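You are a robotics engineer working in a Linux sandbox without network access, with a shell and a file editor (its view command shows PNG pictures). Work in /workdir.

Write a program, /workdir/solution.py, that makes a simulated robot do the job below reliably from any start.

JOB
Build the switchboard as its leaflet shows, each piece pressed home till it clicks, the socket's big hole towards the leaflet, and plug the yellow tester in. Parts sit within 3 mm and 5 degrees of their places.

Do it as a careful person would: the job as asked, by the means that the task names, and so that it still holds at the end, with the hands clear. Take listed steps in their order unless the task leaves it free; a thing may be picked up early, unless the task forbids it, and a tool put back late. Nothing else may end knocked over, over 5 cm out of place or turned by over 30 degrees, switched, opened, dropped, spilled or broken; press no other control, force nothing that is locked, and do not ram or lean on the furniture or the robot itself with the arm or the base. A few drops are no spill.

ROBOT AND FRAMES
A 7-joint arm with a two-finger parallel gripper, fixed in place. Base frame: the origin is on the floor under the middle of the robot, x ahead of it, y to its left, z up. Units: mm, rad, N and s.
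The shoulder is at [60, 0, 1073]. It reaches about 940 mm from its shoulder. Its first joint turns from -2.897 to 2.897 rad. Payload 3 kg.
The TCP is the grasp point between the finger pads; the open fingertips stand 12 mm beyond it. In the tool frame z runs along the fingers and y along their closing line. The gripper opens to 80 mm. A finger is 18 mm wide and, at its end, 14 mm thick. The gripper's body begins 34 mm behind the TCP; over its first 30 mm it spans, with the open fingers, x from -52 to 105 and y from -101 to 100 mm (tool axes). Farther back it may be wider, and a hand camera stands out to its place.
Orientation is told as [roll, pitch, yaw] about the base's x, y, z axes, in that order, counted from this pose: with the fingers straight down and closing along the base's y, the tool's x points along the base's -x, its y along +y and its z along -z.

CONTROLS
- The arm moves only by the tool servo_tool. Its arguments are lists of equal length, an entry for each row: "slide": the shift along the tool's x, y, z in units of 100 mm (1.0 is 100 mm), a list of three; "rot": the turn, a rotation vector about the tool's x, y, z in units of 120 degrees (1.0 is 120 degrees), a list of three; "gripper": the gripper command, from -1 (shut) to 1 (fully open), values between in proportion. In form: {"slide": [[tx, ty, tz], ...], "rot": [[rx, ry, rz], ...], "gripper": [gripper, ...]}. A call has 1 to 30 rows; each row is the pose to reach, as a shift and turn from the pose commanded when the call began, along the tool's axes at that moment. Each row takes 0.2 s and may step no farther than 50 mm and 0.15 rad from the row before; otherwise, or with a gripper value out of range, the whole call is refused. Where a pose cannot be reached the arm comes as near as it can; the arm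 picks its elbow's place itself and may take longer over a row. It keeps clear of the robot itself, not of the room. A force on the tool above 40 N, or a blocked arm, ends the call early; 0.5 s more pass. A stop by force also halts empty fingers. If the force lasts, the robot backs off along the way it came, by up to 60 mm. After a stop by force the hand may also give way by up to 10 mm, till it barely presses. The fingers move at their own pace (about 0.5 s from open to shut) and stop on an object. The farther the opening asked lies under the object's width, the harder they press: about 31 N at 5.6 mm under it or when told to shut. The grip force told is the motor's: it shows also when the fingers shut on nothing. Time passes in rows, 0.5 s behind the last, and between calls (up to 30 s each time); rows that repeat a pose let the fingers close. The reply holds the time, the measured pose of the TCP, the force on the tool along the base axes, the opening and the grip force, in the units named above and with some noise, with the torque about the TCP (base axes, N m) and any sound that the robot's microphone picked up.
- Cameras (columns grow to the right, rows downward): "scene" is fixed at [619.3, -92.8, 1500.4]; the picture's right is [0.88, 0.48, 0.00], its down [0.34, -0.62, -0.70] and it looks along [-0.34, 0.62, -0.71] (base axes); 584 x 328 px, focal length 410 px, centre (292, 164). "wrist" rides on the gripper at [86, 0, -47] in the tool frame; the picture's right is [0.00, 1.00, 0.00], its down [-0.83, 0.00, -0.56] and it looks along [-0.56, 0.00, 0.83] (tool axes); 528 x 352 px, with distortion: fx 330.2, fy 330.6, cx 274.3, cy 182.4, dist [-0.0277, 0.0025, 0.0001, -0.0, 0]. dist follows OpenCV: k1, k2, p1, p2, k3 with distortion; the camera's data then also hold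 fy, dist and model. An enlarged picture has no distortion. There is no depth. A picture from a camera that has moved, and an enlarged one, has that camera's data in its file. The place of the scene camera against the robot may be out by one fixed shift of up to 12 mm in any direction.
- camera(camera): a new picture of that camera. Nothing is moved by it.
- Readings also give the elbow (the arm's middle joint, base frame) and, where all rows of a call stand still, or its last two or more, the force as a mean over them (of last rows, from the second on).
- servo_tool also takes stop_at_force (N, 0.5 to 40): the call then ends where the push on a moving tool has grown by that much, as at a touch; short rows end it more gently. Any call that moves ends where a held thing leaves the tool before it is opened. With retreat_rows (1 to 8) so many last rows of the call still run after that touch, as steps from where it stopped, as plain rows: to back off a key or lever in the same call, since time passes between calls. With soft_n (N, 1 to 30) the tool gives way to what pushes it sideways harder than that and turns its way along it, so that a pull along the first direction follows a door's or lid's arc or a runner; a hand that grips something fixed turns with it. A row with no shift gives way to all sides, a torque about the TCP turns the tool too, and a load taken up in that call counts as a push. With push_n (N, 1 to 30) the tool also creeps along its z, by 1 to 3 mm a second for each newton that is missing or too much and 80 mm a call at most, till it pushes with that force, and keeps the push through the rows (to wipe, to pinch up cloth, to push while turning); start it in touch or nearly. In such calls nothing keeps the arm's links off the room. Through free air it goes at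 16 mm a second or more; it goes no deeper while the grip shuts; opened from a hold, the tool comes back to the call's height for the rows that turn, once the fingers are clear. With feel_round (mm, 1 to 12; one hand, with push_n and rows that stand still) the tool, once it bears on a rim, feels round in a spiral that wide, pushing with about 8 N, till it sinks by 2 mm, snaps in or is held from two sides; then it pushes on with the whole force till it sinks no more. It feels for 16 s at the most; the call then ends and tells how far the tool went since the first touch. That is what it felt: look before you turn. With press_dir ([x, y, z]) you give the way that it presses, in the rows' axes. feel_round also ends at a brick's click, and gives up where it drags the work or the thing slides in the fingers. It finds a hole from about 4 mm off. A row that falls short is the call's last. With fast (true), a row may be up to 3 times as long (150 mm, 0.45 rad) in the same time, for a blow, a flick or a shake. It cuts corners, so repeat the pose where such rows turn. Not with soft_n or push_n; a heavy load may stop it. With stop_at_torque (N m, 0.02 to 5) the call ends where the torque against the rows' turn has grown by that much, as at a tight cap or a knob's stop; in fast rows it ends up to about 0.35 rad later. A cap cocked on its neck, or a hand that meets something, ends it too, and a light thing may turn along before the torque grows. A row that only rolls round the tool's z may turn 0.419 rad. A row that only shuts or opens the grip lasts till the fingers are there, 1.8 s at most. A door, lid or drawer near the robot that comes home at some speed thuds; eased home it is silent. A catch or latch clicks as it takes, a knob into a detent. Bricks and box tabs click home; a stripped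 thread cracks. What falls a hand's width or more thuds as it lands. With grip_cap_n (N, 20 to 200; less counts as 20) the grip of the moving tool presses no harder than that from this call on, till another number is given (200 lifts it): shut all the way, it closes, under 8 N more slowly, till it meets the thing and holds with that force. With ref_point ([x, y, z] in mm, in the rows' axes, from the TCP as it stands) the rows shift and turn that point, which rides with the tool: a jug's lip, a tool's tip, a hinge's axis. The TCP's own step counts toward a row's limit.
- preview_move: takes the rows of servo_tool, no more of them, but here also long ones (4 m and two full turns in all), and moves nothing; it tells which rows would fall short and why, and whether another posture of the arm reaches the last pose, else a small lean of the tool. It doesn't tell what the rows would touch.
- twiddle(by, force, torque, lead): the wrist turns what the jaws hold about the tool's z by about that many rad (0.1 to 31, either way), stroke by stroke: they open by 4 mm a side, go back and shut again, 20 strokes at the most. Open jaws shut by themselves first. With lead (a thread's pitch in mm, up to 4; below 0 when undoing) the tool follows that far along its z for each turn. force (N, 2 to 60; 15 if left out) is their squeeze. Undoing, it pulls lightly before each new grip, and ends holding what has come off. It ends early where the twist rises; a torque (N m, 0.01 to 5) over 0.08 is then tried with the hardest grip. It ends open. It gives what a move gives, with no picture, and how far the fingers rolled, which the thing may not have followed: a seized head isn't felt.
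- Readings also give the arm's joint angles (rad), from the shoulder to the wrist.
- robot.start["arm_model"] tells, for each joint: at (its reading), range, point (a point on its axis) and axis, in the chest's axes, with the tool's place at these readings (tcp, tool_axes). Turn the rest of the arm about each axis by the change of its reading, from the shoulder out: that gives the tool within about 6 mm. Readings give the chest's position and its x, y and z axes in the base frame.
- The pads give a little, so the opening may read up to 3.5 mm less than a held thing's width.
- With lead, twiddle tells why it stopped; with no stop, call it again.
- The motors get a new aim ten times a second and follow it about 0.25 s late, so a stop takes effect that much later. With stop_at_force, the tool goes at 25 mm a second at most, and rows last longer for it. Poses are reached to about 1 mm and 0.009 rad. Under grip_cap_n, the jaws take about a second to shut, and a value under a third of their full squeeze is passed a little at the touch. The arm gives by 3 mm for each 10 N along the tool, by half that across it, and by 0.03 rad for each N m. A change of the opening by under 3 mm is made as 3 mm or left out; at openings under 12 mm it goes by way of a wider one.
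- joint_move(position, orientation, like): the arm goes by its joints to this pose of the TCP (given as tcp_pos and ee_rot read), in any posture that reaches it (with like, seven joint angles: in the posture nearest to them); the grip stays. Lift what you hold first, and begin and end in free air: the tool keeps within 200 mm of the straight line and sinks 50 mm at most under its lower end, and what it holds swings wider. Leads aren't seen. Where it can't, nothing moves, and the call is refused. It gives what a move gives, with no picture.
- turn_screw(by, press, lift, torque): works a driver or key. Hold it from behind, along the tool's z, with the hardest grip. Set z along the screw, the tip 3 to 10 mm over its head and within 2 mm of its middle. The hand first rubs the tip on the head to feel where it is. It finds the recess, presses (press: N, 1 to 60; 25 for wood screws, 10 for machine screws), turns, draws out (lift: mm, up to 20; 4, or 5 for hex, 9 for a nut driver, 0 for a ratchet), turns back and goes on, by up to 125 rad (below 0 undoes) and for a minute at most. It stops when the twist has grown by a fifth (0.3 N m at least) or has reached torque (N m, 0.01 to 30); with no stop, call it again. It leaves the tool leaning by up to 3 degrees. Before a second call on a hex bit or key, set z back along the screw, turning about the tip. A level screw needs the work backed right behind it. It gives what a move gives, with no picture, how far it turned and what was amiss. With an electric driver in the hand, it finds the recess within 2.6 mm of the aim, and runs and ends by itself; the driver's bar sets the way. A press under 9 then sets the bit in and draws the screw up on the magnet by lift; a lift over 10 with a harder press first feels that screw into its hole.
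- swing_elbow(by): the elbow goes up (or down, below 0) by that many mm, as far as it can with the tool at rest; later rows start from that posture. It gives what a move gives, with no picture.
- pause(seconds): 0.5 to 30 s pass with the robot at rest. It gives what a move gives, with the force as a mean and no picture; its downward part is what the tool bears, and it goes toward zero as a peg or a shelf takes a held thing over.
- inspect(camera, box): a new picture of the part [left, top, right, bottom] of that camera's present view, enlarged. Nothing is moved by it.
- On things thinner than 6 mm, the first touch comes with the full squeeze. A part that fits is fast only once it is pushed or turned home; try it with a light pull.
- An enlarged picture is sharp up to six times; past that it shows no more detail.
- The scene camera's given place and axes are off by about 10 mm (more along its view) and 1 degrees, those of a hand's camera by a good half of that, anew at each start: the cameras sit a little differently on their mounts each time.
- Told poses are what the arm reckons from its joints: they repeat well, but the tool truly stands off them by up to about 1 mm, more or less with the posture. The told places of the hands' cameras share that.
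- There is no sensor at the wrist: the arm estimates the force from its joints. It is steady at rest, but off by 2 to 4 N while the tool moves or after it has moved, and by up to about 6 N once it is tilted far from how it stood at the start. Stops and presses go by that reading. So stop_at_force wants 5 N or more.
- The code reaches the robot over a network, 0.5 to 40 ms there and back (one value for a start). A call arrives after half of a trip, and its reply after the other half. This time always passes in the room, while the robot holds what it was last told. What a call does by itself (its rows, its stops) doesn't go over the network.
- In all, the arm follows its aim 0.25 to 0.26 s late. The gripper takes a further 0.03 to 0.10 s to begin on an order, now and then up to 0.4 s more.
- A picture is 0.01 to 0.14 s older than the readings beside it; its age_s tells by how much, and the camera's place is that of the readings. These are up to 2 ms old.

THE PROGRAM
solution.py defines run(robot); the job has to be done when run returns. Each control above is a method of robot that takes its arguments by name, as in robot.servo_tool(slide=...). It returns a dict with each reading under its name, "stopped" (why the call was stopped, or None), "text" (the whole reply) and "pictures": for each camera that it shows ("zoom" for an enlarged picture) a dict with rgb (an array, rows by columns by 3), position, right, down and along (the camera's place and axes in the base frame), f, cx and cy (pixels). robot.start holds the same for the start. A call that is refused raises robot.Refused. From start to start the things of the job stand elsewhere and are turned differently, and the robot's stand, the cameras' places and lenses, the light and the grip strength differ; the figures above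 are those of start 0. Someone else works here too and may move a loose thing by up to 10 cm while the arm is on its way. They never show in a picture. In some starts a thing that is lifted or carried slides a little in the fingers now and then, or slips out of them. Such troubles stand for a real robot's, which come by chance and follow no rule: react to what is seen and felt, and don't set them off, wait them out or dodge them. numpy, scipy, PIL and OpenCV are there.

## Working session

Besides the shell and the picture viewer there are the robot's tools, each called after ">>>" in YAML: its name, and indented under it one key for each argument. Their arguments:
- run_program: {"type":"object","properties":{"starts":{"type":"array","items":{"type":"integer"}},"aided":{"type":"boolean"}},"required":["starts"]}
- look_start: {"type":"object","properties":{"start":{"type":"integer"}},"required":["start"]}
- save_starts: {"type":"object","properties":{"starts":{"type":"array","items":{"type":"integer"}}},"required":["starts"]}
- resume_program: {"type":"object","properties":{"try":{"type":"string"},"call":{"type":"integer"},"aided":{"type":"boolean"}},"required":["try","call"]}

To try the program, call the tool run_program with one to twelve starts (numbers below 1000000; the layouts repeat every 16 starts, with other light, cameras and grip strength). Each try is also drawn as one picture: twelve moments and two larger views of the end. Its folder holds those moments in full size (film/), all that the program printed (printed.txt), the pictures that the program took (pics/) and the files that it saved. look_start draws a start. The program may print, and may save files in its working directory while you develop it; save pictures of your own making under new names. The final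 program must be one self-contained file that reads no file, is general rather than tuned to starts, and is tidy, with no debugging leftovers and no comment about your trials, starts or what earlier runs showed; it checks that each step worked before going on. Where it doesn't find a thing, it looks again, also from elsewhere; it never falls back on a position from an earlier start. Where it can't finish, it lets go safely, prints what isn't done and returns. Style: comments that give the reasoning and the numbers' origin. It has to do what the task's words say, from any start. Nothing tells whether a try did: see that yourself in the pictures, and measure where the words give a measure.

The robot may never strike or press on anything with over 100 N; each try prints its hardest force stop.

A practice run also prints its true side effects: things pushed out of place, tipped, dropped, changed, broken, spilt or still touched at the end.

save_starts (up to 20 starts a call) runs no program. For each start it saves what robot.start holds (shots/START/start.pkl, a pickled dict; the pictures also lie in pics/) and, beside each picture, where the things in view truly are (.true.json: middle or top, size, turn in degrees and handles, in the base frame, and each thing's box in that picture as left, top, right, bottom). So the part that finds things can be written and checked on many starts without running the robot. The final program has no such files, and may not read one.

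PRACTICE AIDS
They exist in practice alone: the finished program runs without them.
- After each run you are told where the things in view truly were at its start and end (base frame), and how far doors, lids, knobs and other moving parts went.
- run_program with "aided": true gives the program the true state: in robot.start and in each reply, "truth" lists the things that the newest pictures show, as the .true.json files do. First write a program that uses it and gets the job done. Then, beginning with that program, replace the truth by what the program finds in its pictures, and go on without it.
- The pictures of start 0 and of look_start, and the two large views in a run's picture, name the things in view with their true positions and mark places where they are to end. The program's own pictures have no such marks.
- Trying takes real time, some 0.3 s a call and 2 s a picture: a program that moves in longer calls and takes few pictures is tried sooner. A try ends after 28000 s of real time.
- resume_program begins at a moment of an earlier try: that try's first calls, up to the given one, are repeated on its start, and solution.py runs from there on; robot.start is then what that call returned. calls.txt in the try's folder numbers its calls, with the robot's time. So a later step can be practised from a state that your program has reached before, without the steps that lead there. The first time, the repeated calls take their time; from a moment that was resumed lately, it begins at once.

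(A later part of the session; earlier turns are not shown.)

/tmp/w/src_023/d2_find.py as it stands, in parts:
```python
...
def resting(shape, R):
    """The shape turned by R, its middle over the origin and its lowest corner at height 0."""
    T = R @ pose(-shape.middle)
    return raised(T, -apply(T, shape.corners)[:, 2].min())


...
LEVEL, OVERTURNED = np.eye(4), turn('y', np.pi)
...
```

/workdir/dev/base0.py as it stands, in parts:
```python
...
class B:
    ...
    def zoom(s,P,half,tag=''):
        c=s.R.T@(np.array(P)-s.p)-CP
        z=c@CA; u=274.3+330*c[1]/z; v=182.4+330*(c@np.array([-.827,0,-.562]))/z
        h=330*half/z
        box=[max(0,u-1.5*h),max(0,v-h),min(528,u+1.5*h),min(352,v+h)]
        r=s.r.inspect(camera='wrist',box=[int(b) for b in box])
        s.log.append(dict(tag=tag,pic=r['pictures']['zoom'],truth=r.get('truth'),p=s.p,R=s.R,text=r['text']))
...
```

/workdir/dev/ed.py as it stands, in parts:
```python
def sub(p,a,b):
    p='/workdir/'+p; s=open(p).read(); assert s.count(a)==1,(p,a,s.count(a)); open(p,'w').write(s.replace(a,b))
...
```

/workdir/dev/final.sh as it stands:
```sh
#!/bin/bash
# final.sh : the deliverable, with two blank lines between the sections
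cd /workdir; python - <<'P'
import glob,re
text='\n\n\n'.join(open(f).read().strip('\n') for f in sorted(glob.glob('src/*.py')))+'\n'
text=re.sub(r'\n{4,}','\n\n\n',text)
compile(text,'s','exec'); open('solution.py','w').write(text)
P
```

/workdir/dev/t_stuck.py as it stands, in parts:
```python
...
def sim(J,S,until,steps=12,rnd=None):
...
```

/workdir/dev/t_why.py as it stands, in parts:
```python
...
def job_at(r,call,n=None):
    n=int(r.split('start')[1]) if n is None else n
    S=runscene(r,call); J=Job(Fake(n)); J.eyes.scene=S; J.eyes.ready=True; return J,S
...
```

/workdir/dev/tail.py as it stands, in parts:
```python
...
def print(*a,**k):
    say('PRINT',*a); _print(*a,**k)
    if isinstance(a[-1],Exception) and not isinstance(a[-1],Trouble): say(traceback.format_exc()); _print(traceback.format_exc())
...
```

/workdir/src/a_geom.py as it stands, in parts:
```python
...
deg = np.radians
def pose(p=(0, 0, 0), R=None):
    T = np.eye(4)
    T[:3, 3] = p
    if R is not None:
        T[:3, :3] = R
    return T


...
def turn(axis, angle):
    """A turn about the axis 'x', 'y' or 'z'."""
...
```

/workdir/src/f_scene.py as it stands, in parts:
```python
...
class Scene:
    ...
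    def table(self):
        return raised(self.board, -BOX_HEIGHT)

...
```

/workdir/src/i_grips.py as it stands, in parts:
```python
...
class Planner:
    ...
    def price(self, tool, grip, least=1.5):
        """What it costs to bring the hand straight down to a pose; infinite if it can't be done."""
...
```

View /tmp/a.png

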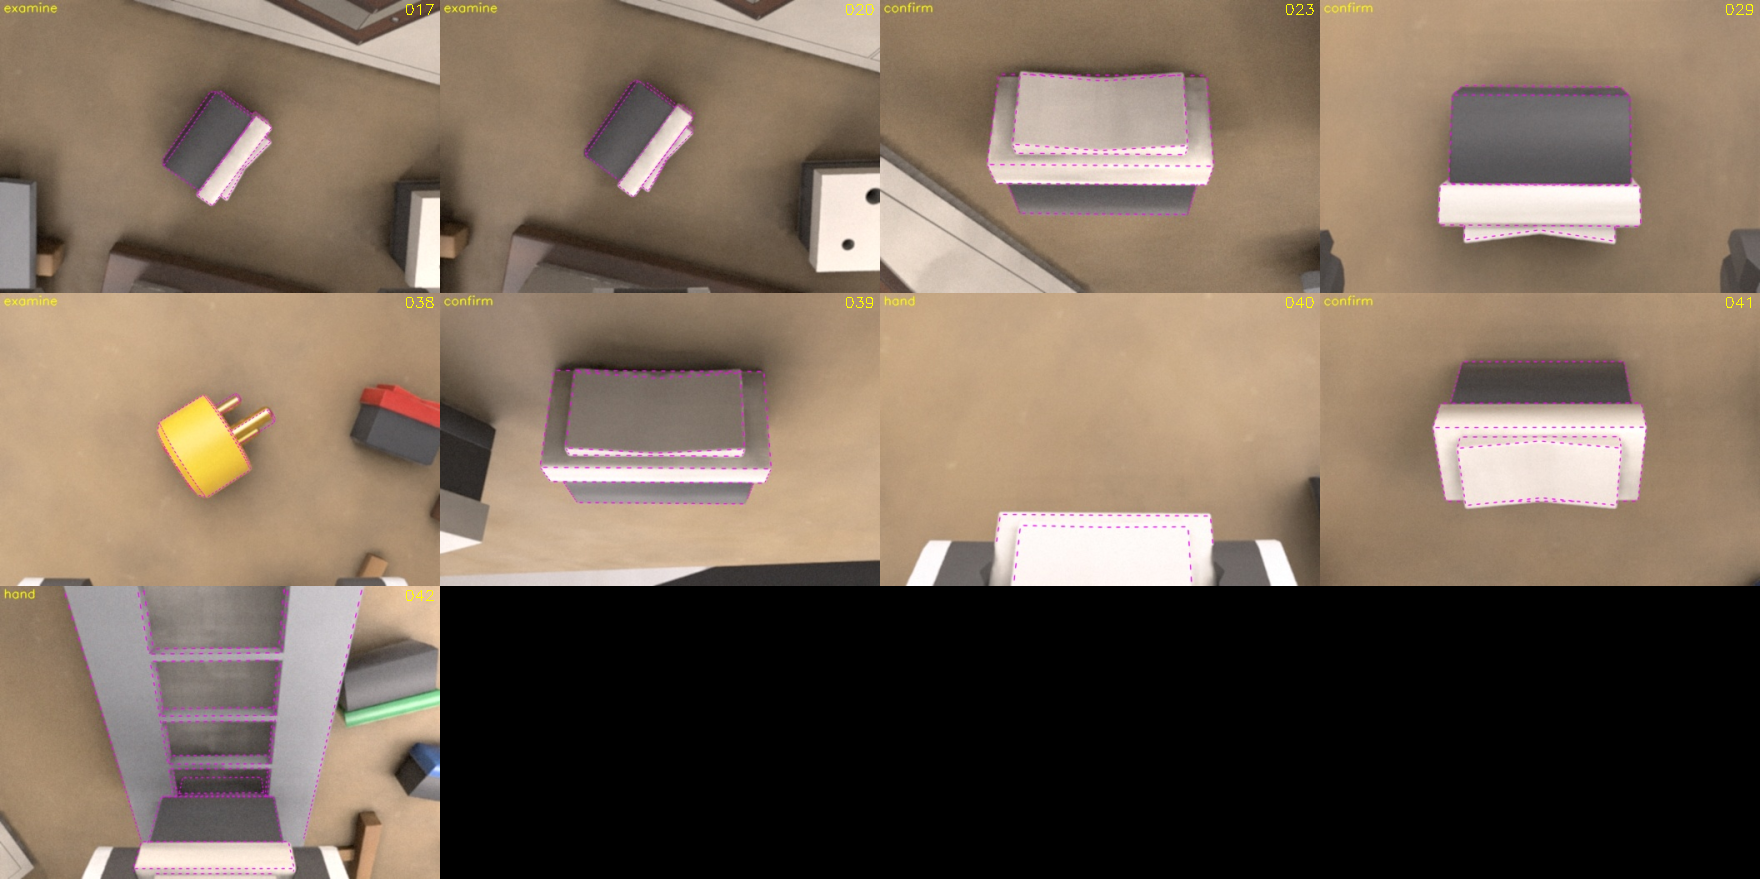

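```bash
cd /workdir/dev; ./e <<'P'
from t_stuck import *
for side in (OVERTURNED,LEVEL):
  for yaw in (-29,61):
    J,S=job_at('030_start79',139); p=S.parts[1]; t=time.time()
    p.T=pose((433,722,S.table[2,3]))@resting(p.shape,turn('z',deg(yaw))@side)
    print(side[2,2],yaw,sim(J,S,lambda:p.mounted,12,np.random.default_rng(0)),round(time.time()-t),flush=True)
P
cd /workdir; sed -n '/def work/,/def withdraw/p' src/l_job.py; sed -n '/    def shove(self, limit)/,$p' src/i_grips.py
```

```text
-1.0 -29 fir:L7/4 fir:L-14/5 fir:U-14/3  3
-1.0 61 fir:L7/4 fir:L-14/4 fir:U-14/3  3
1.0 -29 fir:U7/4  1
1.0 61  0
    def work(self):
        """Step by step; after any trouble the hand gets clear and the table is looked at anew."""
        troubles, upset = 0, False      # how many since a part was last moved as planned, and if just now
        for _ in range(self.MOST_STEPS):
            if not self.undone() or troubles > self.MOST_TROUBLES:
                return
            try:
                if not self.eyes.ready:
                    self.eyes.first_look(troubles)
                elif upset:
                    self.handler.back_out()
                    self.eyes.survey(troubles - 1)
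                self.handler.aim = None
                self.next_step()()
                troubles, upset = troubles if self.handler.aim is None else 0, False
            except self.mishaps as trouble:
                print('Looking again:', trouble)
                troubles, upset = troubles + 1, True
                if self.handler.aim is not None:
                    self.scene.setbacks.append(self.handler.aim)

    def withdraw(self):
    def shove(self, limit):
        """The best way to push or draw the part to where it is easier to take than `limit`, or None."""
        T, options = self.part.T, []
        outline = apply(T, self.shape.points)
        ground = max(self.terrain.table[2, 3], outline[:, 2].min()) + 2
        topples = self.shape is TESTER and T[2, 2] > 0.5
        for distance, angle in itertools.product((20, 40, 65, 95), deg(np.arange(0, 360, 20))):
            way = distance * np.array([np.cos(angle), np.sin(angle), 0])
            # It may start in touch with something, but has to come clear of it at once.
            swept = np.vstack([outline + t * unit(way) for t in np.arange(5, distance + 6, 5)])
            if (self.terrain.height_at(swept) > np.maximum(swept[:, 2], ground)).any():
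                continue
            # Fingertips on top hold hardly better than the table does, unless the part rolls.
            rolls = self.shape is TESTER and abs(T[2, 2]) < 0.5 and abs(T[:3, 2] @ unit(way)) < 0.4
            effort = 1 + distance / 80 + 6 * topples + 0.7 * self.part.shoves
            cost = effort + self.ease(pose(way) @ T, limit - effort)
            options += [(cost + 1.5 * rolls, way, False), (cost + 3 * (not rolls) + 2 * self.part.shoves, way, True)]
        for cost, way, on_top in sorted(options, key=lambda option: option[0]):
            tool = self._shover(way, on_top) if cost < limit - 0.01 else None
            if tool is not None:
                return Shove(self.part, tool, way, on_top, cost)
        return None

    def _attitudes(self, ahead):
        """Ways to hold the shut hand for a shove, as (cost, turn): best upright and with a flat side
        ahead. It may lean a little any way to clear something, and further outwards to gain reach."""
        outwards = heading(self.part.middle - self.pilot.arm.shoulder)
        leans = [(0, 0), *itertools.product((10, 20), range(0, 360, 45)), *itertools.product((27, 34), range(-45, 46, 15))]
        return sorted(((3 * lean + 0.5 * (yaw % 90 > 0), turn('z', outwards + side) @ turn('y', -lean)
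                        @ turn('z', heading(ahead) + deg(yaw) - outwards - side) @ DOWN)
                       for lean, side in deg(leans) for yaw in range(0, 360, 15)), key=lambda option: option[0])

    def _shover(self, way, on_top):
        """Where the shut fingers start: on the part's top, or behind it. None if they can't."""
        ahead, corners = unit(way), apply(self.part.T, self.shape.corners)
        middle = apply(self.part.T, TESTER_BODY.middle if self.shape is TESTER else self.shape.middle)
        bottom, top = corners[:, 2].min(), corners[:, 2].max()
        pinch, stroke = Grip(Y, [middle], 0, 0, 0, 0, 0), way + Shove.GAP * ahead
        rear = middle + (((corners - middle) @ ahead).min() - Shove.GAP) * ahead
        best, best_cost = None, np.inf
        # A low push does not tip the part over; a high one keeps the hand over the box.
        for (cost, R), height in itertools.product(self._attitudes(ahead), (top,) if on_top else (bottom + 4, top - 9)):
            cost += 0.6 * (height > bottom + 4)
            if cost >= best_cost:
                continue
            fingers = apply(R, finger_points(0))
            lift = height - fingers[:, 2].min()
            # The point that touches first is brought onto the line through the part's middle.
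            low = fingers[fingers[:, 2] + lift < top + 1]
            first = (low if on_top else low[low @ ahead > (low @ ahead).max() - 1]).mean(0)
            tool = pose((*((middle if on_top else rear) - first)[:2], lift)) @ R
            if self.terrain.room(pinch.points(), pose(stroke) @ tool) < 3:
                continue
            for t in (0, 1, 0.33, 0.67):
                cost += self.price(pose(t * stroke) @ tool, pinch, 3) / 4 if cost < best_cost else 0
            if cost < best_cost and self.shape.distance(apply(inv(self.part.T) @ tool, HAND_SKIN)).min() > 8:
                best, best_cost = tool, cost
        return best
```

```bash
cd /workdir; dev/e <<'P'
from ed import *
sub('src/l_job.py','''        troubles, upset = 0, False      # how many since a part was last moved as planned, and if just now
''','''        troubles = 0            # since a part was last handled as planned
        upset = False           # whether the last step failed
''')
sub('src/l_job.py','''                troubles, upset = troubles if self.handler.aim is None else 0, False
''','''                upset = False
                if self.handler.aim is not None:        # a mere look is no progress
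                    troubles = 0
''')
sub('src/i_grips.py','''            for t in (0, 1, 0.33, 0.67):
                cost += self.price(pose(t * stroke) @ tool, pinch, 3) / 4 if cost < best_cost else 0
''','''            for t in (0, 1, 0.33, 0.67):        # the mean price along the stroke
                if cost < best_cost:
                    cost += self.price(pose(t * stroke) @ tool, pinch, 3) / 4
            # Nothing but the fingers may reach the part.
''')
P
dev/final.sh; cp solution.py dev/final_v2.py; wc -l solution.py; tail -12 solution.py
```

```text
2496 solution.py
            if self.eyes.looks_built():
                return 'The switchboard is built.'
        return 'All parts were pressed home, but the last look could not confirm it.'


def run(robot):
    job = Job(robot)
    try:
        job.work()
    finally:
        job.withdraw()
        print(job.report())
```

>>> run_program:
  starts: [96,98,99,100,101,111]

```text
start 96: the program ran to its end; ended at 1183 s after 794 calls; force stops 0; side effects: none; picture: runs/033_start96/film.png
truly, at the start (base frame, mm): module grid middle [240.0, 776.0, 737.0], turned 44.0 degrees; light switch middle [609.0, 365.0, 731.0], turned 125.0 degrees; light switch middle [377.0, 769.0, 737.0], turned -32.0 degrees; bell button middle [432.0, 743.0, 737.0], turned -51.0 degrees; circuit breaker middle [169.0, 609.0, 731.0], turned -83.0 degrees; pilot lamp module middle [318.0, 596.0, 731.0], turned 54.0 degrees; power switch middle [282.0, 469.0, 731.0], turned -153.0 degrees; three-pin module middle [492.0, 678.0, 735.0], turned 142.0 degrees; cover plate middle [553.0, 459.0, 732.0], turned -140.0 degrees; socket tester middle [524.0, 590.0, 743.0], turned -130.0 degrees
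truly, at the end (base frame, mm): module grid middle [406.0, 612.0, 773.0], turned -45.0 degrees; light switch middle [366.0, 652.0, 772.0], turned 135.0 degrees; light switch middle [350.0, 668.0, 772.0], turned -45.0 degrees; bell button middle [382.0, 636.0, 772.0], turned -45.0 degrees; circuit breaker middle [399.0, 620.0, 771.0], turned 135.0 degrees; pilot lamp module middle [415.0, 604.0, 771.0], turned 135.0 degrees; power switch middle [431.0, 588.0, 772.0], turned -45.0 degrees; three-pin module middle [455.0, 563.0, 770.0], turned -45.0 degrees; cover plate middle [406.0, 612.0, 777.0], turned 135.0 degrees; socket tester middle [455.0, 563.0, 789.0], turned -45.0 degrees; pin block middle [547.0, 628.0, 731.0], turned -43.0 degrees; switchboard leaflet middle [584.0, 806.0, 853.0], turned -45.0 degrees; plate rest middle [573.0, 481.0, 723.0], turned -49.0 degrees; plate rest middle [240.0, 776.0, 727.0], turned -46.0 degrees; diaphragm middle [707.0, 375.0, 728.0], turned -45.0 degrees; plunger guide middle [757.0, 424.0, 746.0], turned -45.0 degrees
Looking again: a move was stopped: stopped in row 4: the held thing left the tool; the commanded pose is now the measured one
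The switchboard is built.

start 98: the program ran to its end; ended at 1517 s after 957 calls; force stops 0; side effects: none; picture: runs/033_start98/film.png
truly, at the start (base frame, mm): module grid middle [725.0, 350.0, 737.0], turned -4.0 degrees; light switch middle [442.0, 181.0, 731.0], turned -85.0 degrees; light switch middle [614.0, 148.0, 731.0], turned -157.0 degrees; bell button middle [798.0, 214.0, 731.0], turned -25.0 degrees; circuit breaker middle [523.0, 265.0, 731.0], turned -85.0 degrees; pilot lamp module middle [540.0, 163.0, 731.0], turned 5.0 degrees; power switch middle [525.0, 42.0, 731.0], turned -39.0 degrees; three-pin module middle [837.0, 128.0, 735.0], turned -85.0 degrees; cover plate middle [573.0, -58.0, 730.0], turned -5.0 degrees; socket tester middle [799.0, 86.0, 741.0], turned -168.0 degrees
truly, at the end (base frame, mm): module grid middle [720.0, 145.0, 773.0], turned -90.0 degrees; light switch middle [720.0, 224.0, 772.0], turned -90.0 degrees; light switch middle [721.0, 202.0, 772.0], turned -90.0 degrees; bell button middle [721.0, 179.0, 771.0], turned -90.0 degrees; circuit breaker middle [720.0, 156.0, 771.0], turned 90.0 degrees; pilot lamp module middle [720.0, 133.0, 771.0], turned 90.0 degrees; power switch middle [720.0, 111.0, 772.0], turned 90.0 degrees; three-pin module middle [720.0, 76.0, 770.0], turned -90.0 degrees; cover plate middle [720.0, 145.0, 777.0], turned -90.0 degrees; socket tester middle [720.0, 76.0, 789.0], turned -90.0 degrees; pin block middle [837.0, 55.0, 731.0], turned -93.0 degrees; switchboard leaflet middle [988.0, 71.0, 853.0], turned -94.0 degrees; plate rest middle [725.0, 350.0, 727.0], turned -94.0 degrees; plate rest middle [720.0, -75.0, 723.0], turned -90.0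 degrees
Looking again: the bell button is caught, or has slipped
Looking again: a move was stopped: the held thing left the tool; the commanded pose is now the measured one
Looking again: the first light switch met something on its way to the table
The switchboard is built.

start 99: the program ran to its end; ended at 945 s after 649 calls; force stops 0; side effects: none; picture: runs/033_start99/film.png
truly, at the start (base frame, mm): module grid middle [778.0, -203.0, 737.0], turned -46.0 degrees; light switch middle [423.0, -331.0, 731.0], turned 57.0 degrees; light switch middle [576.0, -276.0, 731.0], turned -146.0 degrees; bell button middle [736.0, -383.0, 731.0], turned 134.0 degrees; circuit breaker middle [793.0, -408.0, 731.0], turned -63.0 degrees; pilot lamp module middle [487.0, -385.0, 731.0], turned -38.0 degrees; power switch middle [508.0, -194.0, 731.0], turned 67.0 degrees; three-pin module middle [715.0, -458.0, 735.0], turned -155.0 degrees; cover plate middle [402.0, -490.0, 729.0], turned -48.0 degrees; socket tester middle [641.0, -558.0, 742.0], turned 143.0 degrees; plate rest middle [491.0, -527.0, 723.0], turned -135.0 degrees; valve body middle [312.0, -623.0, 740.0], turned -135.0 degrees; diaphragm middle [410.0, -672.0, 728.0], turned -135.0 degrees; diaphragm middle [368.0, -714.0, 728.0], turned -135.0 degrees
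truly, at the end (base frame, mm): module grid middle [647.0, -371.0, 773.0], turned -135.0 degrees; light switch middle [688.0, -331.0, 772.0], turned 45.0 degrees; light switch middle [704.0, -315.0, 772.0], turned -135.0 degrees; bell button middle [671.0, -347.0, 771.0], turned -135.0 degrees; circuit breaker middle [655.0, -363.0, 771.0], turned 45.0 degrees; pilot lamp module middle [639.0, -380.0, 772.0], turned -135.0 degrees; power switch middle [623.0, -396.0, 773.0], turned -135.0 degrees; three-pin module middle [599.0, -420.0, 770.0], turned -135.0 degrees; cover plate middle [647.0, -371.0, 777.0], turned -135.0 degrees; socket tester middle [599.0, -420.0, 789.0], turned -135.0 degrees; pin block middle [666.0, -514.0, 731.0], turned -132.0 degrees; switchboard leaflet middle [842.0, -571.0, 853.0], turned -136.0 degrees; plate rest middle [491.0, -527.0, 723.0], turned -135.0 degrees; plate rest middle [778.0, -203.0, 727.0], turned -136.0 degrees
Looking again: the bell button met something on its way to the table
The switchboard is built.

start 100: the program ran to its end; ended at 1120 s after 742 calls; force stops 0; side effects: none; picture: runs/033_start100/film.png
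truly, at the start (base frame, mm): module grid middle [689.0, 400.0, 737.0], turned -1.0 degrees; light switch middle [573.0, 247.0, 731.0], turned -162.0 degrees; light switch middle [787.0, 285.0, 731.0], turned -137.0 degrees; bell button middle [590.0, 95.0, 731.0], turned 111.0 degrees; circuit breaker middle [489.0, 330.0, 731.0], turned 48.0 degrees; pilot lamp module middle [477.0, 191.0, 731.0], turned 57.0 degrees; power switch middle [458.0, 71.0, 731.0], turned -165.0 degrees; three-pin module middle [760.0, 193.0, 735.0], turned -127.0 degrees; cover plate middle [701.0, -55.0, 732.0], turned 18.0 degrees; socket tester middle [765.0, 112.0, 747.0], turned -117.0 degrees
truly, at the end (base frame, mm): module grid middle [670.0, 195.0, 773.0], turned -90.0 degrees; light switch middle [670.0, 252.0, 772.0], turned 90.0 degrees; light switch middle [671.0, 275.0, 772.0], turned -90.0 degrees; bell button middle [671.0, 229.0, 771.0], turned -90.0 degrees; circuit breaker middle [670.0, 206.0, 772.0], turned 90.0 degrees; pilot lamp module middle [671.0, 183.0, 771.0], turned 90.0 degrees; power switch middle [670.0, 161.0, 772.0], turned -90.0 degrees; three-pin module middle [670.0, 126.0, 770.0], turned -90.0 degrees; cover plate middle [670.0, 195.0, 777.0], turned 90.0 degrees; socket tester middle [670.0, 126.0, 789.0], turned -90.0 degrees; pin block middle [765.0, 112.0, 731.0], turned -117.0 degrees; switchboard leaflet middle [934.0, 256.0, 853.0], turned -91.0 degrees; plate rest middle [689.0, 400.0, 727.0], turned -91.0 degrees; plate rest middle [701.0, -55.0, 723.0], turned -72.0 degrees
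Looking again: a move was stopped: stopped in row 1: the held thing left the tool; the commanded pose is now the measured one
Looking again: a move was stopped: the held thing left the tool; the commanded pose is now the measured one
The switchboard is built.

start 101: the program ran to its end; ended at 1106 s after 715 calls; force stops 0; side effects: none; picture: runs/033_start101/film.png
truly, at the start (base frame, mm): module grid middle [253.0, 676.0, 737.0], turned 54.0 degrees; light switch middle [341.0, 469.0, 731.0], turned -108.0 degrees; light switch middle [296.0, 541.0, 731.0], turned 42.0 degrees; bell button middle [492.0, 730.0, 731.0], turned 141.0 degrees; circuit breaker middle [462.0, 365.0, 731.0], turned -155.0 degrees; pilot lamp module middle [393.0, 540.0, 731.0], turned 56.0 degrees; power switch middle [417.0, 429.0, 731.0], turned 55.0 degrees; three-pin module middle [556.0, 667.0, 735.0], turned -127.0 degrees; cover plate middle [633.0, 456.0, 732.0], turned 45.0 degrees; socket tester middle [588.0, 607.0, 745.0], turned 136.0 degrees
truly, at the end (base frame, mm): module grid middle [477.0, 612.0, 773.0], turned -45.0 degrees; light switch middle [437.0, 652.0, 772.0], turned -45.0 degrees; light switch middle [421.0, 668.0, 772.0], turned 135.0 degrees; bell button middle [453.0, 636.0, 771.0], turned -45.0 degrees; circuit breaker middle [470.0, 620.0, 771.0], turned -45.0 degrees; pilot lamp module middle [486.0, 604.0, 771.0], turned 135.0 degrees; power switch middle [502.0, 588.0, 772.0], turned 135.0 degrees; three-pin module middle [526.0, 563.0, 770.0], turned -45.0 degrees; cover plate middle [477.0, 612.0, 777.0], turned -45.0 degrees; socket tester middle [526.0, 563.0, 789.0], turned -45.0 degrees; pin block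 middle [626.0, 625.0, 731.0], turned -43.0 degrees; plate rest middle [253.0, 676.0, 727.0], turned -36.0 degrees; switchboard leaflet middle [649.0, 804.0, 853.0], turned -46.0 degrees; plate rest middle [633.0, 456.0, 723.0], turned -45.0 degrees
Looking again: the bell button is not properly in the fingers
The switchboard is built.

start 111: the program ran to its end; ended at 1016 s after 707 calls; force stops 0; side effects: none; picture: runs/033_start111/film.png
truly, at the start (base frame, mm): module grid middle [237.0, 722.0, 737.0], turned 54.0 degrees; light switch middle [291.0, 509.0, 731.0], turned -140.0 degrees; light switch middle [424.0, 764.0, 731.0], turned 114.0 degrees; bell button middle [243.0, 576.0, 731.0], turned 122.0 degrees; circuit breaker middle [127.0, 582.0, 731.0], turned 29.0 degrees; pilot lamp module middle [328.0, 574.0, 731.0], turned -29.0 degrees; power switch middle [398.0, 471.0, 731.0], turned -39.0 degrees; three-pin module middle [499.0, 674.0, 735.0], turned -28.0 degrees; cover plate middle [587.0, 424.0, 729.0], turned -137.0 degrees; socket tester middle [366.0, 375.0, 741.0], turned 11.0 degrees; plate rest middle [562.0, 456.0, 723.0], turned -45.0 degrees
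truly, at the end (base frame, mm): module grid middle [407.0, 612.0, 773.0], turned -45.0 degrees; light switch middle [367.0, 652.0, 772.0], turned 135.0 degrees; light switch middle [350.0, 668.0, 772.0], turned -45.0 degrees; bell button middle [383.0, 636.0, 771.0], turned 135.0 degrees; circuit breaker middle [399.0, 620.0, 771.0], turned 135.0 degrees; pilot lamp module middle [415.0, 604.0, 771.0], turned 135.0 degrees; power switch middle [431.0, 588.0, 772.0], turned -45.0 degrees; three-pin module middle [455.0, 563.0, 770.0], turned -45.0 degrees; cover plate middle [407.0, 612.0, 777.0], turned -45.0 degrees; socket tester middle [455.0, 563.0, 789.0], turned -45.0 degrees; pin block middle [552.0, 629.0, 731.0], turned -45.0 degrees; switchboard leaflet middle [602.0, 800.0, 853.0], turned -45.0 degrees; plate rest middle [562.0, 456.0, 723.0], turned -45.0 degrees; plate rest middle [237.0, 722.0, 727.0], turned -36.0 degrees; diaphragm middle [707.0, 375.0, 728.0], turned -45.0 degrees; plunger guide middle [757.0, 424.0, 746.0], turned -45.0 degrees
The switchboard is built.
```

>>> run_program:
  starts: [104,105,106,107,108,109]

```text
start 104: the program ran to its end; ended at 1160 s after 798 calls; force stops 0; side effects: none; picture: runs/034_start104/film.png
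truly, at the start (base frame, mm): module grid middle [752.0, 526.0, 737.0], turned -5.0 degrees; light switch middle [640.0, 337.0, 731.0], turned 25.0 degrees; light switch middle [750.0, 81.0, 731.0], turned 106.0 degrees; bell button middle [814.0, 400.0, 737.0], turned -63.0 degrees; circuit breaker middle [632.0, 429.0, 731.0], turned -89.0 degrees; pilot lamp module middle [515.0, 301.0, 731.0], turned -176.0 degrees; power switch middle [636.0, 256.0, 731.0], turned 126.0 degrees; three-pin module middle [532.0, 235.0, 735.0], turned 80.0 degrees; cover plate middle [500.0, 71.0, 730.0], turned -149.0 degrees; socket tester middle [796.0, 156.0, 741.0], turned 4.0 degrees; plate rest middle [615.0, 95.0, 723.0], turned -81.0 degrees
truly, at the end (base frame, mm): module grid middle [720.0, 295.0, 773.0], turned -90.0 degrees; light switch middle [721.0, 375.0, 772.0], turned -90.0 degrees; light switch middle [720.0, 352.0, 772.0], turned -91.0 degrees; bell button middle [721.0, 329.0, 771.0], turned -90.0 degrees; circuit breaker middle [721.0, 306.0, 771.0], turned 90.0 degrees; pilot lamp module middle [721.0, 283.0, 771.0], turned -90.0 degrees; power switch middle [721.0, 261.0, 772.0], turned 90.0 degrees; three-pin module middle [720.0, 226.0, 770.0], turned -90.0 degrees; cover plate middle [720.0, 295.0, 777.0], turned 90.0 degrees; socket tester middle [720.0, 226.0, 789.0], turned -90.0 degrees; pin block middle [835.0, 205.0, 731.0], turned -90.0 degrees; switchboard leaflet middle [991.0, 290.0, 853.0], turned -90.0 degrees; plate rest middle [615.0, 95.0, 723.0], turned -81.0 degrees; plate rest middle [752.0, 526.0, 727.0], turned -95.0 degrees; diaphragm middle [765.0, -85.0, 728.0], turned -90.0 degrees; plunger guide middle [835.0, -85.0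, 746.0], turned -90.0 degrees
Looking again: a move was stopped: stopped in row 1: the held thing left the tool; the commanded pose is now the measured one
The switchboard is built.

start 105: the program ran to its end; ended at 900 s after 645 calls; force stops 0; side effects: none; picture: runs/034_start105/film.png
truly, at the start (base frame, mm): module grid middle [683.0, 318.0, 737.0], turned -2.0 degrees; light switch middle [785.0, 223.0, 737.0], turned 4.0 degrees; light switch middle [639.0, 213.0, 731.0], turned 75.0 degrees; bell button middle [844.0, 183.0, 731.0], turned 27.0 degrees; circuit breaker middle [465.0, 30.0, 731.0], turned 140.0 degrees; pilot lamp module middle [603.0, 94.0, 731.0], turned -100.0 degrees; power switch middle [546.0, 212.0, 731.0], turned 92.0 degrees; three-pin module middle [812.0, 93.0, 735.0], turned -34.0 degrees; cover plate middle [611.0, -104.0, 730.0], turned -14.0 degrees; socket tester middle [808.0, -151.0, 748.0], turned -83.0 degrees
truly, at the end (base frame, mm): module grid middle [720.0, 95.0, 773.0], turned -90.0 degrees; light switch middle [720.0, 152.0, 772.0], turned -90.0 degrees; light switch middle [720.0, 175.0, 772.0], turned -90.0 degrees; bell button middle [720.0, 129.0, 771.0], turned -90.0 degrees; circuit breaker middle [720.0, 106.0, 771.0], turned -90.0 degrees; pilot lamp module middle [720.0, 84.0, 771.0], turned -90.0 degrees; power switch middle [720.0, 61.0, 772.0], turned -90.0 degrees; three-pin module middle [720.0, 27.0, 770.0], turned -90.0 degrees; cover plate middle [720.0, 95.0, 777.0], turned -90.0 degrees; socket tester middle [720.0, 27.0, 789.0], turned -90.0 degrees; pin block middle [835.0, 5.0, 731.0], turned -90.0 degrees; switchboard leaflet middle [989.0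, 72.0, 853.0], turned -89.0 degrees; plate rest middle [720.0, -125.0, 723.0], turned -90.0 degrees; plate rest middle [683.0, 318.0, 727.0], turned -92.0 degrees
The switchboard is built.

start 106: the program ran to its end; ended at 1160 s after 750 calls; force stops 0; side effects: none; picture: runs/034_start106/film.png
truly, at the start (base frame, mm): module grid middle [734.0, 370.0, 737.0], turned 1.0 degrees; light switch middle [542.0, 172.0, 731.0], turned -26.0 degrees; light switch middle [555.0, 273.0, 731.0], turned -62.0 degrees; bell button middle [895.0, 177.0, 731.0], turned -89.0 degrees; circuit breaker middle [524.0, 65.0, 731.0], turned 52.0 degrees; pilot lamp module middle [681.0, 105.0, 731.0], turned 13.0 degrees; power switch middle [613.0, 180.0, 731.0], turned 156.0 degrees; three-pin module middle [898.0, 74.0, 735.0], turned -84.0 degrees; cover plate middle [658.0, -68.0, 729.0], turned -89.0 degrees; socket tester middle [895.0, 2.0, 747.0], turned -99.0 degrees
truly, at the end (base frame, mm): module grid middle [770.0, 145.0, 773.0], turned -90.0 degrees; light switch middle [770.0, 224.0, 772.0], turned 90.0 degrees; light switch middle [770.0, 202.0, 772.0], turned 91.0 degrees; bell button middle [770.0, 179.0, 771.0], turned -90.0 degrees; circuit breaker middle [770.0, 156.0, 771.0], turned 90.0 degrees; pilot lamp module middle [770.0, 133.0, 772.0], turned 90.0 degrees; power switch middle [770.0, 110.0, 773.0], turned 90.0 degrees; three-pin module middle [770.0, 76.0, 770.0], turned -90.0 degrees; cover plate middle [770.0, 145.0, 777.0], turned -90.0 degrees; socket tester middle [770.0, 76.0, 789.0], turned -90.0 degrees; pin block middle [895.0, 2.0, 731.0], turned -99.0 degrees; plate rest middle [734.0, 370.0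, 727.0], turned -89.0 degrees; plate rest middle [771.0, -75.0, 723.0], turned -90.0 degrees; switchboard leaflet middle [1049.0, 113.0, 853.0], turned -91.0 degrees
Looking again: the box does not look as expected
Looking again: the bell button is not properly in the fingers
Looking again: a move was stopped: stopped in row 2: the held thing left the tool; the commanded pose is now the measured one
The switchboard is built.

start 107: the program ran to its end; ended at 1057 s after 749 calls; force stops 2, the hardest at 40 N; side effects: none; picture: runs/034_start107/film.png
truly, at the start (base frame, mm): module grid middle [330.0, 711.0, 737.0], turned 46.0 degrees; light switch middle [406.0, 482.0, 731.0], turned -134.0 degrees; light switch middle [480.0, 738.0, 731.0], turned -153.0 degrees; bell button middle [477.0, 405.0, 731.0], turned 87.0 degrees; circuit breaker middle [305.0, 415.0, 731.0], turned 24.0 degrees; pilot lamp module middle [316.0, 517.0, 731.0], turned -12.0 degrees; power switch middle [413.0, 342.0, 731.0], turned -103.0 degrees; three-pin module middle [537.0, 639.0, 735.0], turned 164.0 degrees; cover plate middle [652.0, 292.0, 730.0], turned 47.0 degrees; socket tester middle [442.0, 673.0, 741.0], turned -28.0 degrees
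truly, at the end (base frame, mm): module grid middle [477.0, 541.0, 773.0], turned -45.0 degrees; light switch middle [421.0, 598.0, 772.0], turned 135.0 degrees; light switch middle [437.0, 582.0, 772.0], turned 135.0 degrees; bell button middle [453.0, 565.0, 771.0], turned 135.0 degrees; circuit breaker middle [470.0, 549.0, 771.0], turned 135.0 degrees; pilot lamp module middle [486.0, 533.0, 771.0], turned -45.0 degrees; power switch middle [502.0, 517.0, 772.0], turned -46.0 degrees; three-pin module middle [526.0, 493.0, 770.0], turned -45.0 degrees; cover plate middle [477.0, 541.0, 777.0], turned -45.0 degrees; socket tester middle [526.0, 493.0, 789.0], turned -45.0 degrees; pin block middle [622.0, 559.0, 731.0], turned -45.0 degrees; switchboard leaflet middle [659.0, 755.0, 853.0], turned -45.0 degrees; plate rest middle [634.0, 385.0, 723.0], turned -45.0 degrees; plate rest middle [330.0, 711.0, 727.0], turned -44.0 degrees; diaphragm middle [778.0, 304.0, 728.0], turned -45.0 degrees; plunger guide middle [827.0, 354.0, 746.0], turned -45.0 degrees
Looking again: the cover does not click home
The switchboard is built.

start 108: the program ran to its end; ended at 928 s after 672 calls; force stops 0; side effects: none; picture: runs/034_start108/film.png
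truly, at the start (base frame, mm): module grid middle [558.0, 453.0, 737.0], turned 9.0 degrees; light switch middle [548.0, 150.0, 731.0], turned -100.0 degrees; light switch middle [475.0, 326.0, 731.0], turned -37.0 degrees; bell button middle [548.0, 334.0, 731.0], turned -127.0 degrees; circuit breaker middle [514.0, 250.0, 731.0], turned 110.0 degrees; pilot lamp module middle [469.0, 88.0, 731.0], turned 58.0 degrees; power switch middle [796.0, 388.0, 731.0], turned -34.0 degrees; three-pin module middle [756.0, 230.0, 735.0], turned -70.0 degrees; cover plate middle [651.0, -10.0, 729.0], turned -8.0 degrees; socket tester middle [792.0, 144.0, 747.0], turned -81.0 degrees; plate rest middle [558.0, 453.0, 727.0], turned -81.0 degrees
truly, at the end (base frame, mm): module grid middle [670.0, 245.0, 773.0], turned -90.0 degrees; light switch middle [670.0, 325.0, 772.0], turned -90.0 degrees; light switch middle [670.0, 302.0, 772.0], turned -90.0 degrees; bell button middle [670.0, 279.0, 771.0], turned -90.0 degrees; circuit breaker middle [670.0, 256.0, 771.0], turned 90.0 degrees; pilot lamp module middle [670.0, 234.0, 771.0], turned 90.0 degrees; power switch middle [670.0, 211.0, 772.0], turned -90.0 degrees; three-pin module middle [670.0, 177.0, 770.0], turned -90.0 degrees; cover plate middle [670.0, 245.0, 777.0], turned 90.0 degrees; socket tester middle [670.0, 177.0, 789.0], turned -90.0 degrees; pin block middle [792.0, 144.0, 731.0], turned -81.0 degrees; switchboard leaflet middle [941.0, 279.0, 853.0], turned -91.0 degrees; plate rest middle [685.0, 21.0, 723.0], turned -93.0 degrees; plate rest middle [558.0, 453.0, 727.0], turned -81.0 degrees
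The switchboard is built.

start 109: the program ran to its end; ended at 912 s after 676 calls; force stops 0; side effects: none; picture: runs/034_start109/film.png
truly, at the start (base frame, mm): module grid middle [659.0, 532.0, 737.0], turned 0.0 degrees; light switch middle [497.0, 184.0, 731.0], turned 76.0 degrees; light switch middle [771.0, 422.0, 737.0], turned -83.0 degrees; bell button middle [778.0, 330.0, 731.0], turned -87.0 degrees; circuit breaker middle [563.0, 319.0, 731.0], turned -10.0 degrees; pilot lamp module middle [580.0, 403.0, 731.0], turned 177.0 degrees; power switch middle [401.0, 275.0, 731.0], turned -171.0 degrees; three-pin module middle [758.0, 270.0, 735.0], turned 176.0 degrees; cover plate middle [626.0, 68.0, 732.0], turned 5.0 degrees; socket tester middle [748.0, 193.0, 747.0], turned -90.0 degrees; plate rest middle [626.0, 68.0, 723.0], turned -85.0 degrees
truly, at the end (base frame, mm): module grid middle [670.0, 295.0, 773.0], turned -90.0 degrees; light switch middle [670.0, 352.0, 772.0], turned 90.0 degrees; light switch middle [670.0, 375.0, 772.0], turned -90.0 degrees; bell button middle [670.0, 329.0, 771.0], turned -90.0 degrees; circuit breaker middle [670.0, 306.0, 771.0], turned 90.0 degrees; pilot lamp module middle [670.0, 284.0, 771.0], turned -90.0 degrees; power switch middle [670.0, 261.0, 772.0], turned -90.0 degrees; three-pin module middle [670.0, 227.0, 770.0], turned -90.0 degrees; cover plate middle [670.0, 295.0, 777.0], turned -90.0 degrees; socket tester middle [670.0, 227.0, 789.0], turned -90.0 degrees; pin block middle [748.0, 193.0, 731.0], turned -90.0 degrees; switchboard leaflet middle [945.0, 277.0, 853.0], turned -91.0 degrees; plate rest middle [626.0, 68.0, 723.0], turned -85.0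 degrees; plate rest middle [659.0, 532.0, 727.0], turned -90.0 degrees
The switchboard is built.
```

```bash
cd /workdir; cmp solution.py dev/final_v2.py && echo same; ls runs/034_start106/pics | grep json | sort -n | head -3; cat runs/034_start106/pics/005_zoom.json 2>/dev/null | head -c 700; echo; sed -n 1,5p runs/034_start106/calls.txt; python - <<'P'
import glob,cv2,numpy as np,re
for r in ('033_start101','034_start106','034_start107'):
    fs=sorted(glob.glob(f'/workdir/runs/{r}/pics/*zoom.png'),key=lambda f:int(re.findall(r'(\d+)_zoom',f)[0]))
    print(r,len(fs))
    sel=fs[:42] if r!='034_start107' else fs[-30:]
    ims=[cv2.putText(cv2.resize(cv2.imread(f),(264,176),interpolation=cv2.INTER_AREA),re.findall(r'(\d+)_zoom',f)[0],(4,14),0,0.5,(0,255,255),1) for f in sel]
    cv2.imwrite(f'/tmp/{r}.png',np.vstack([np.hstack(ims[k:k+6]) for k in range(0,len(ims),6)]))
P
```

```text
same
000_scene.json
000_wrist.json
005_zoom.json
{"position": [654.3, 119.8, 1065.4], "right": [0.0026, 1.0, 0.0024], "down": [0.9123, -0.0033, 0.4094], "along": [0.4094, 0.0012, -0.9123], "f": 321.9, "cx": 274.5, "cy": 183.6, "age_s": 0.05}
1 3.2 s servo_tool
2 4.8 s joint_move
3 6.4 s joint_move
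4 6.4 s inspect
5 8.1 s joint_move
033_start101 67
034_start106 88
034_start107 65
```

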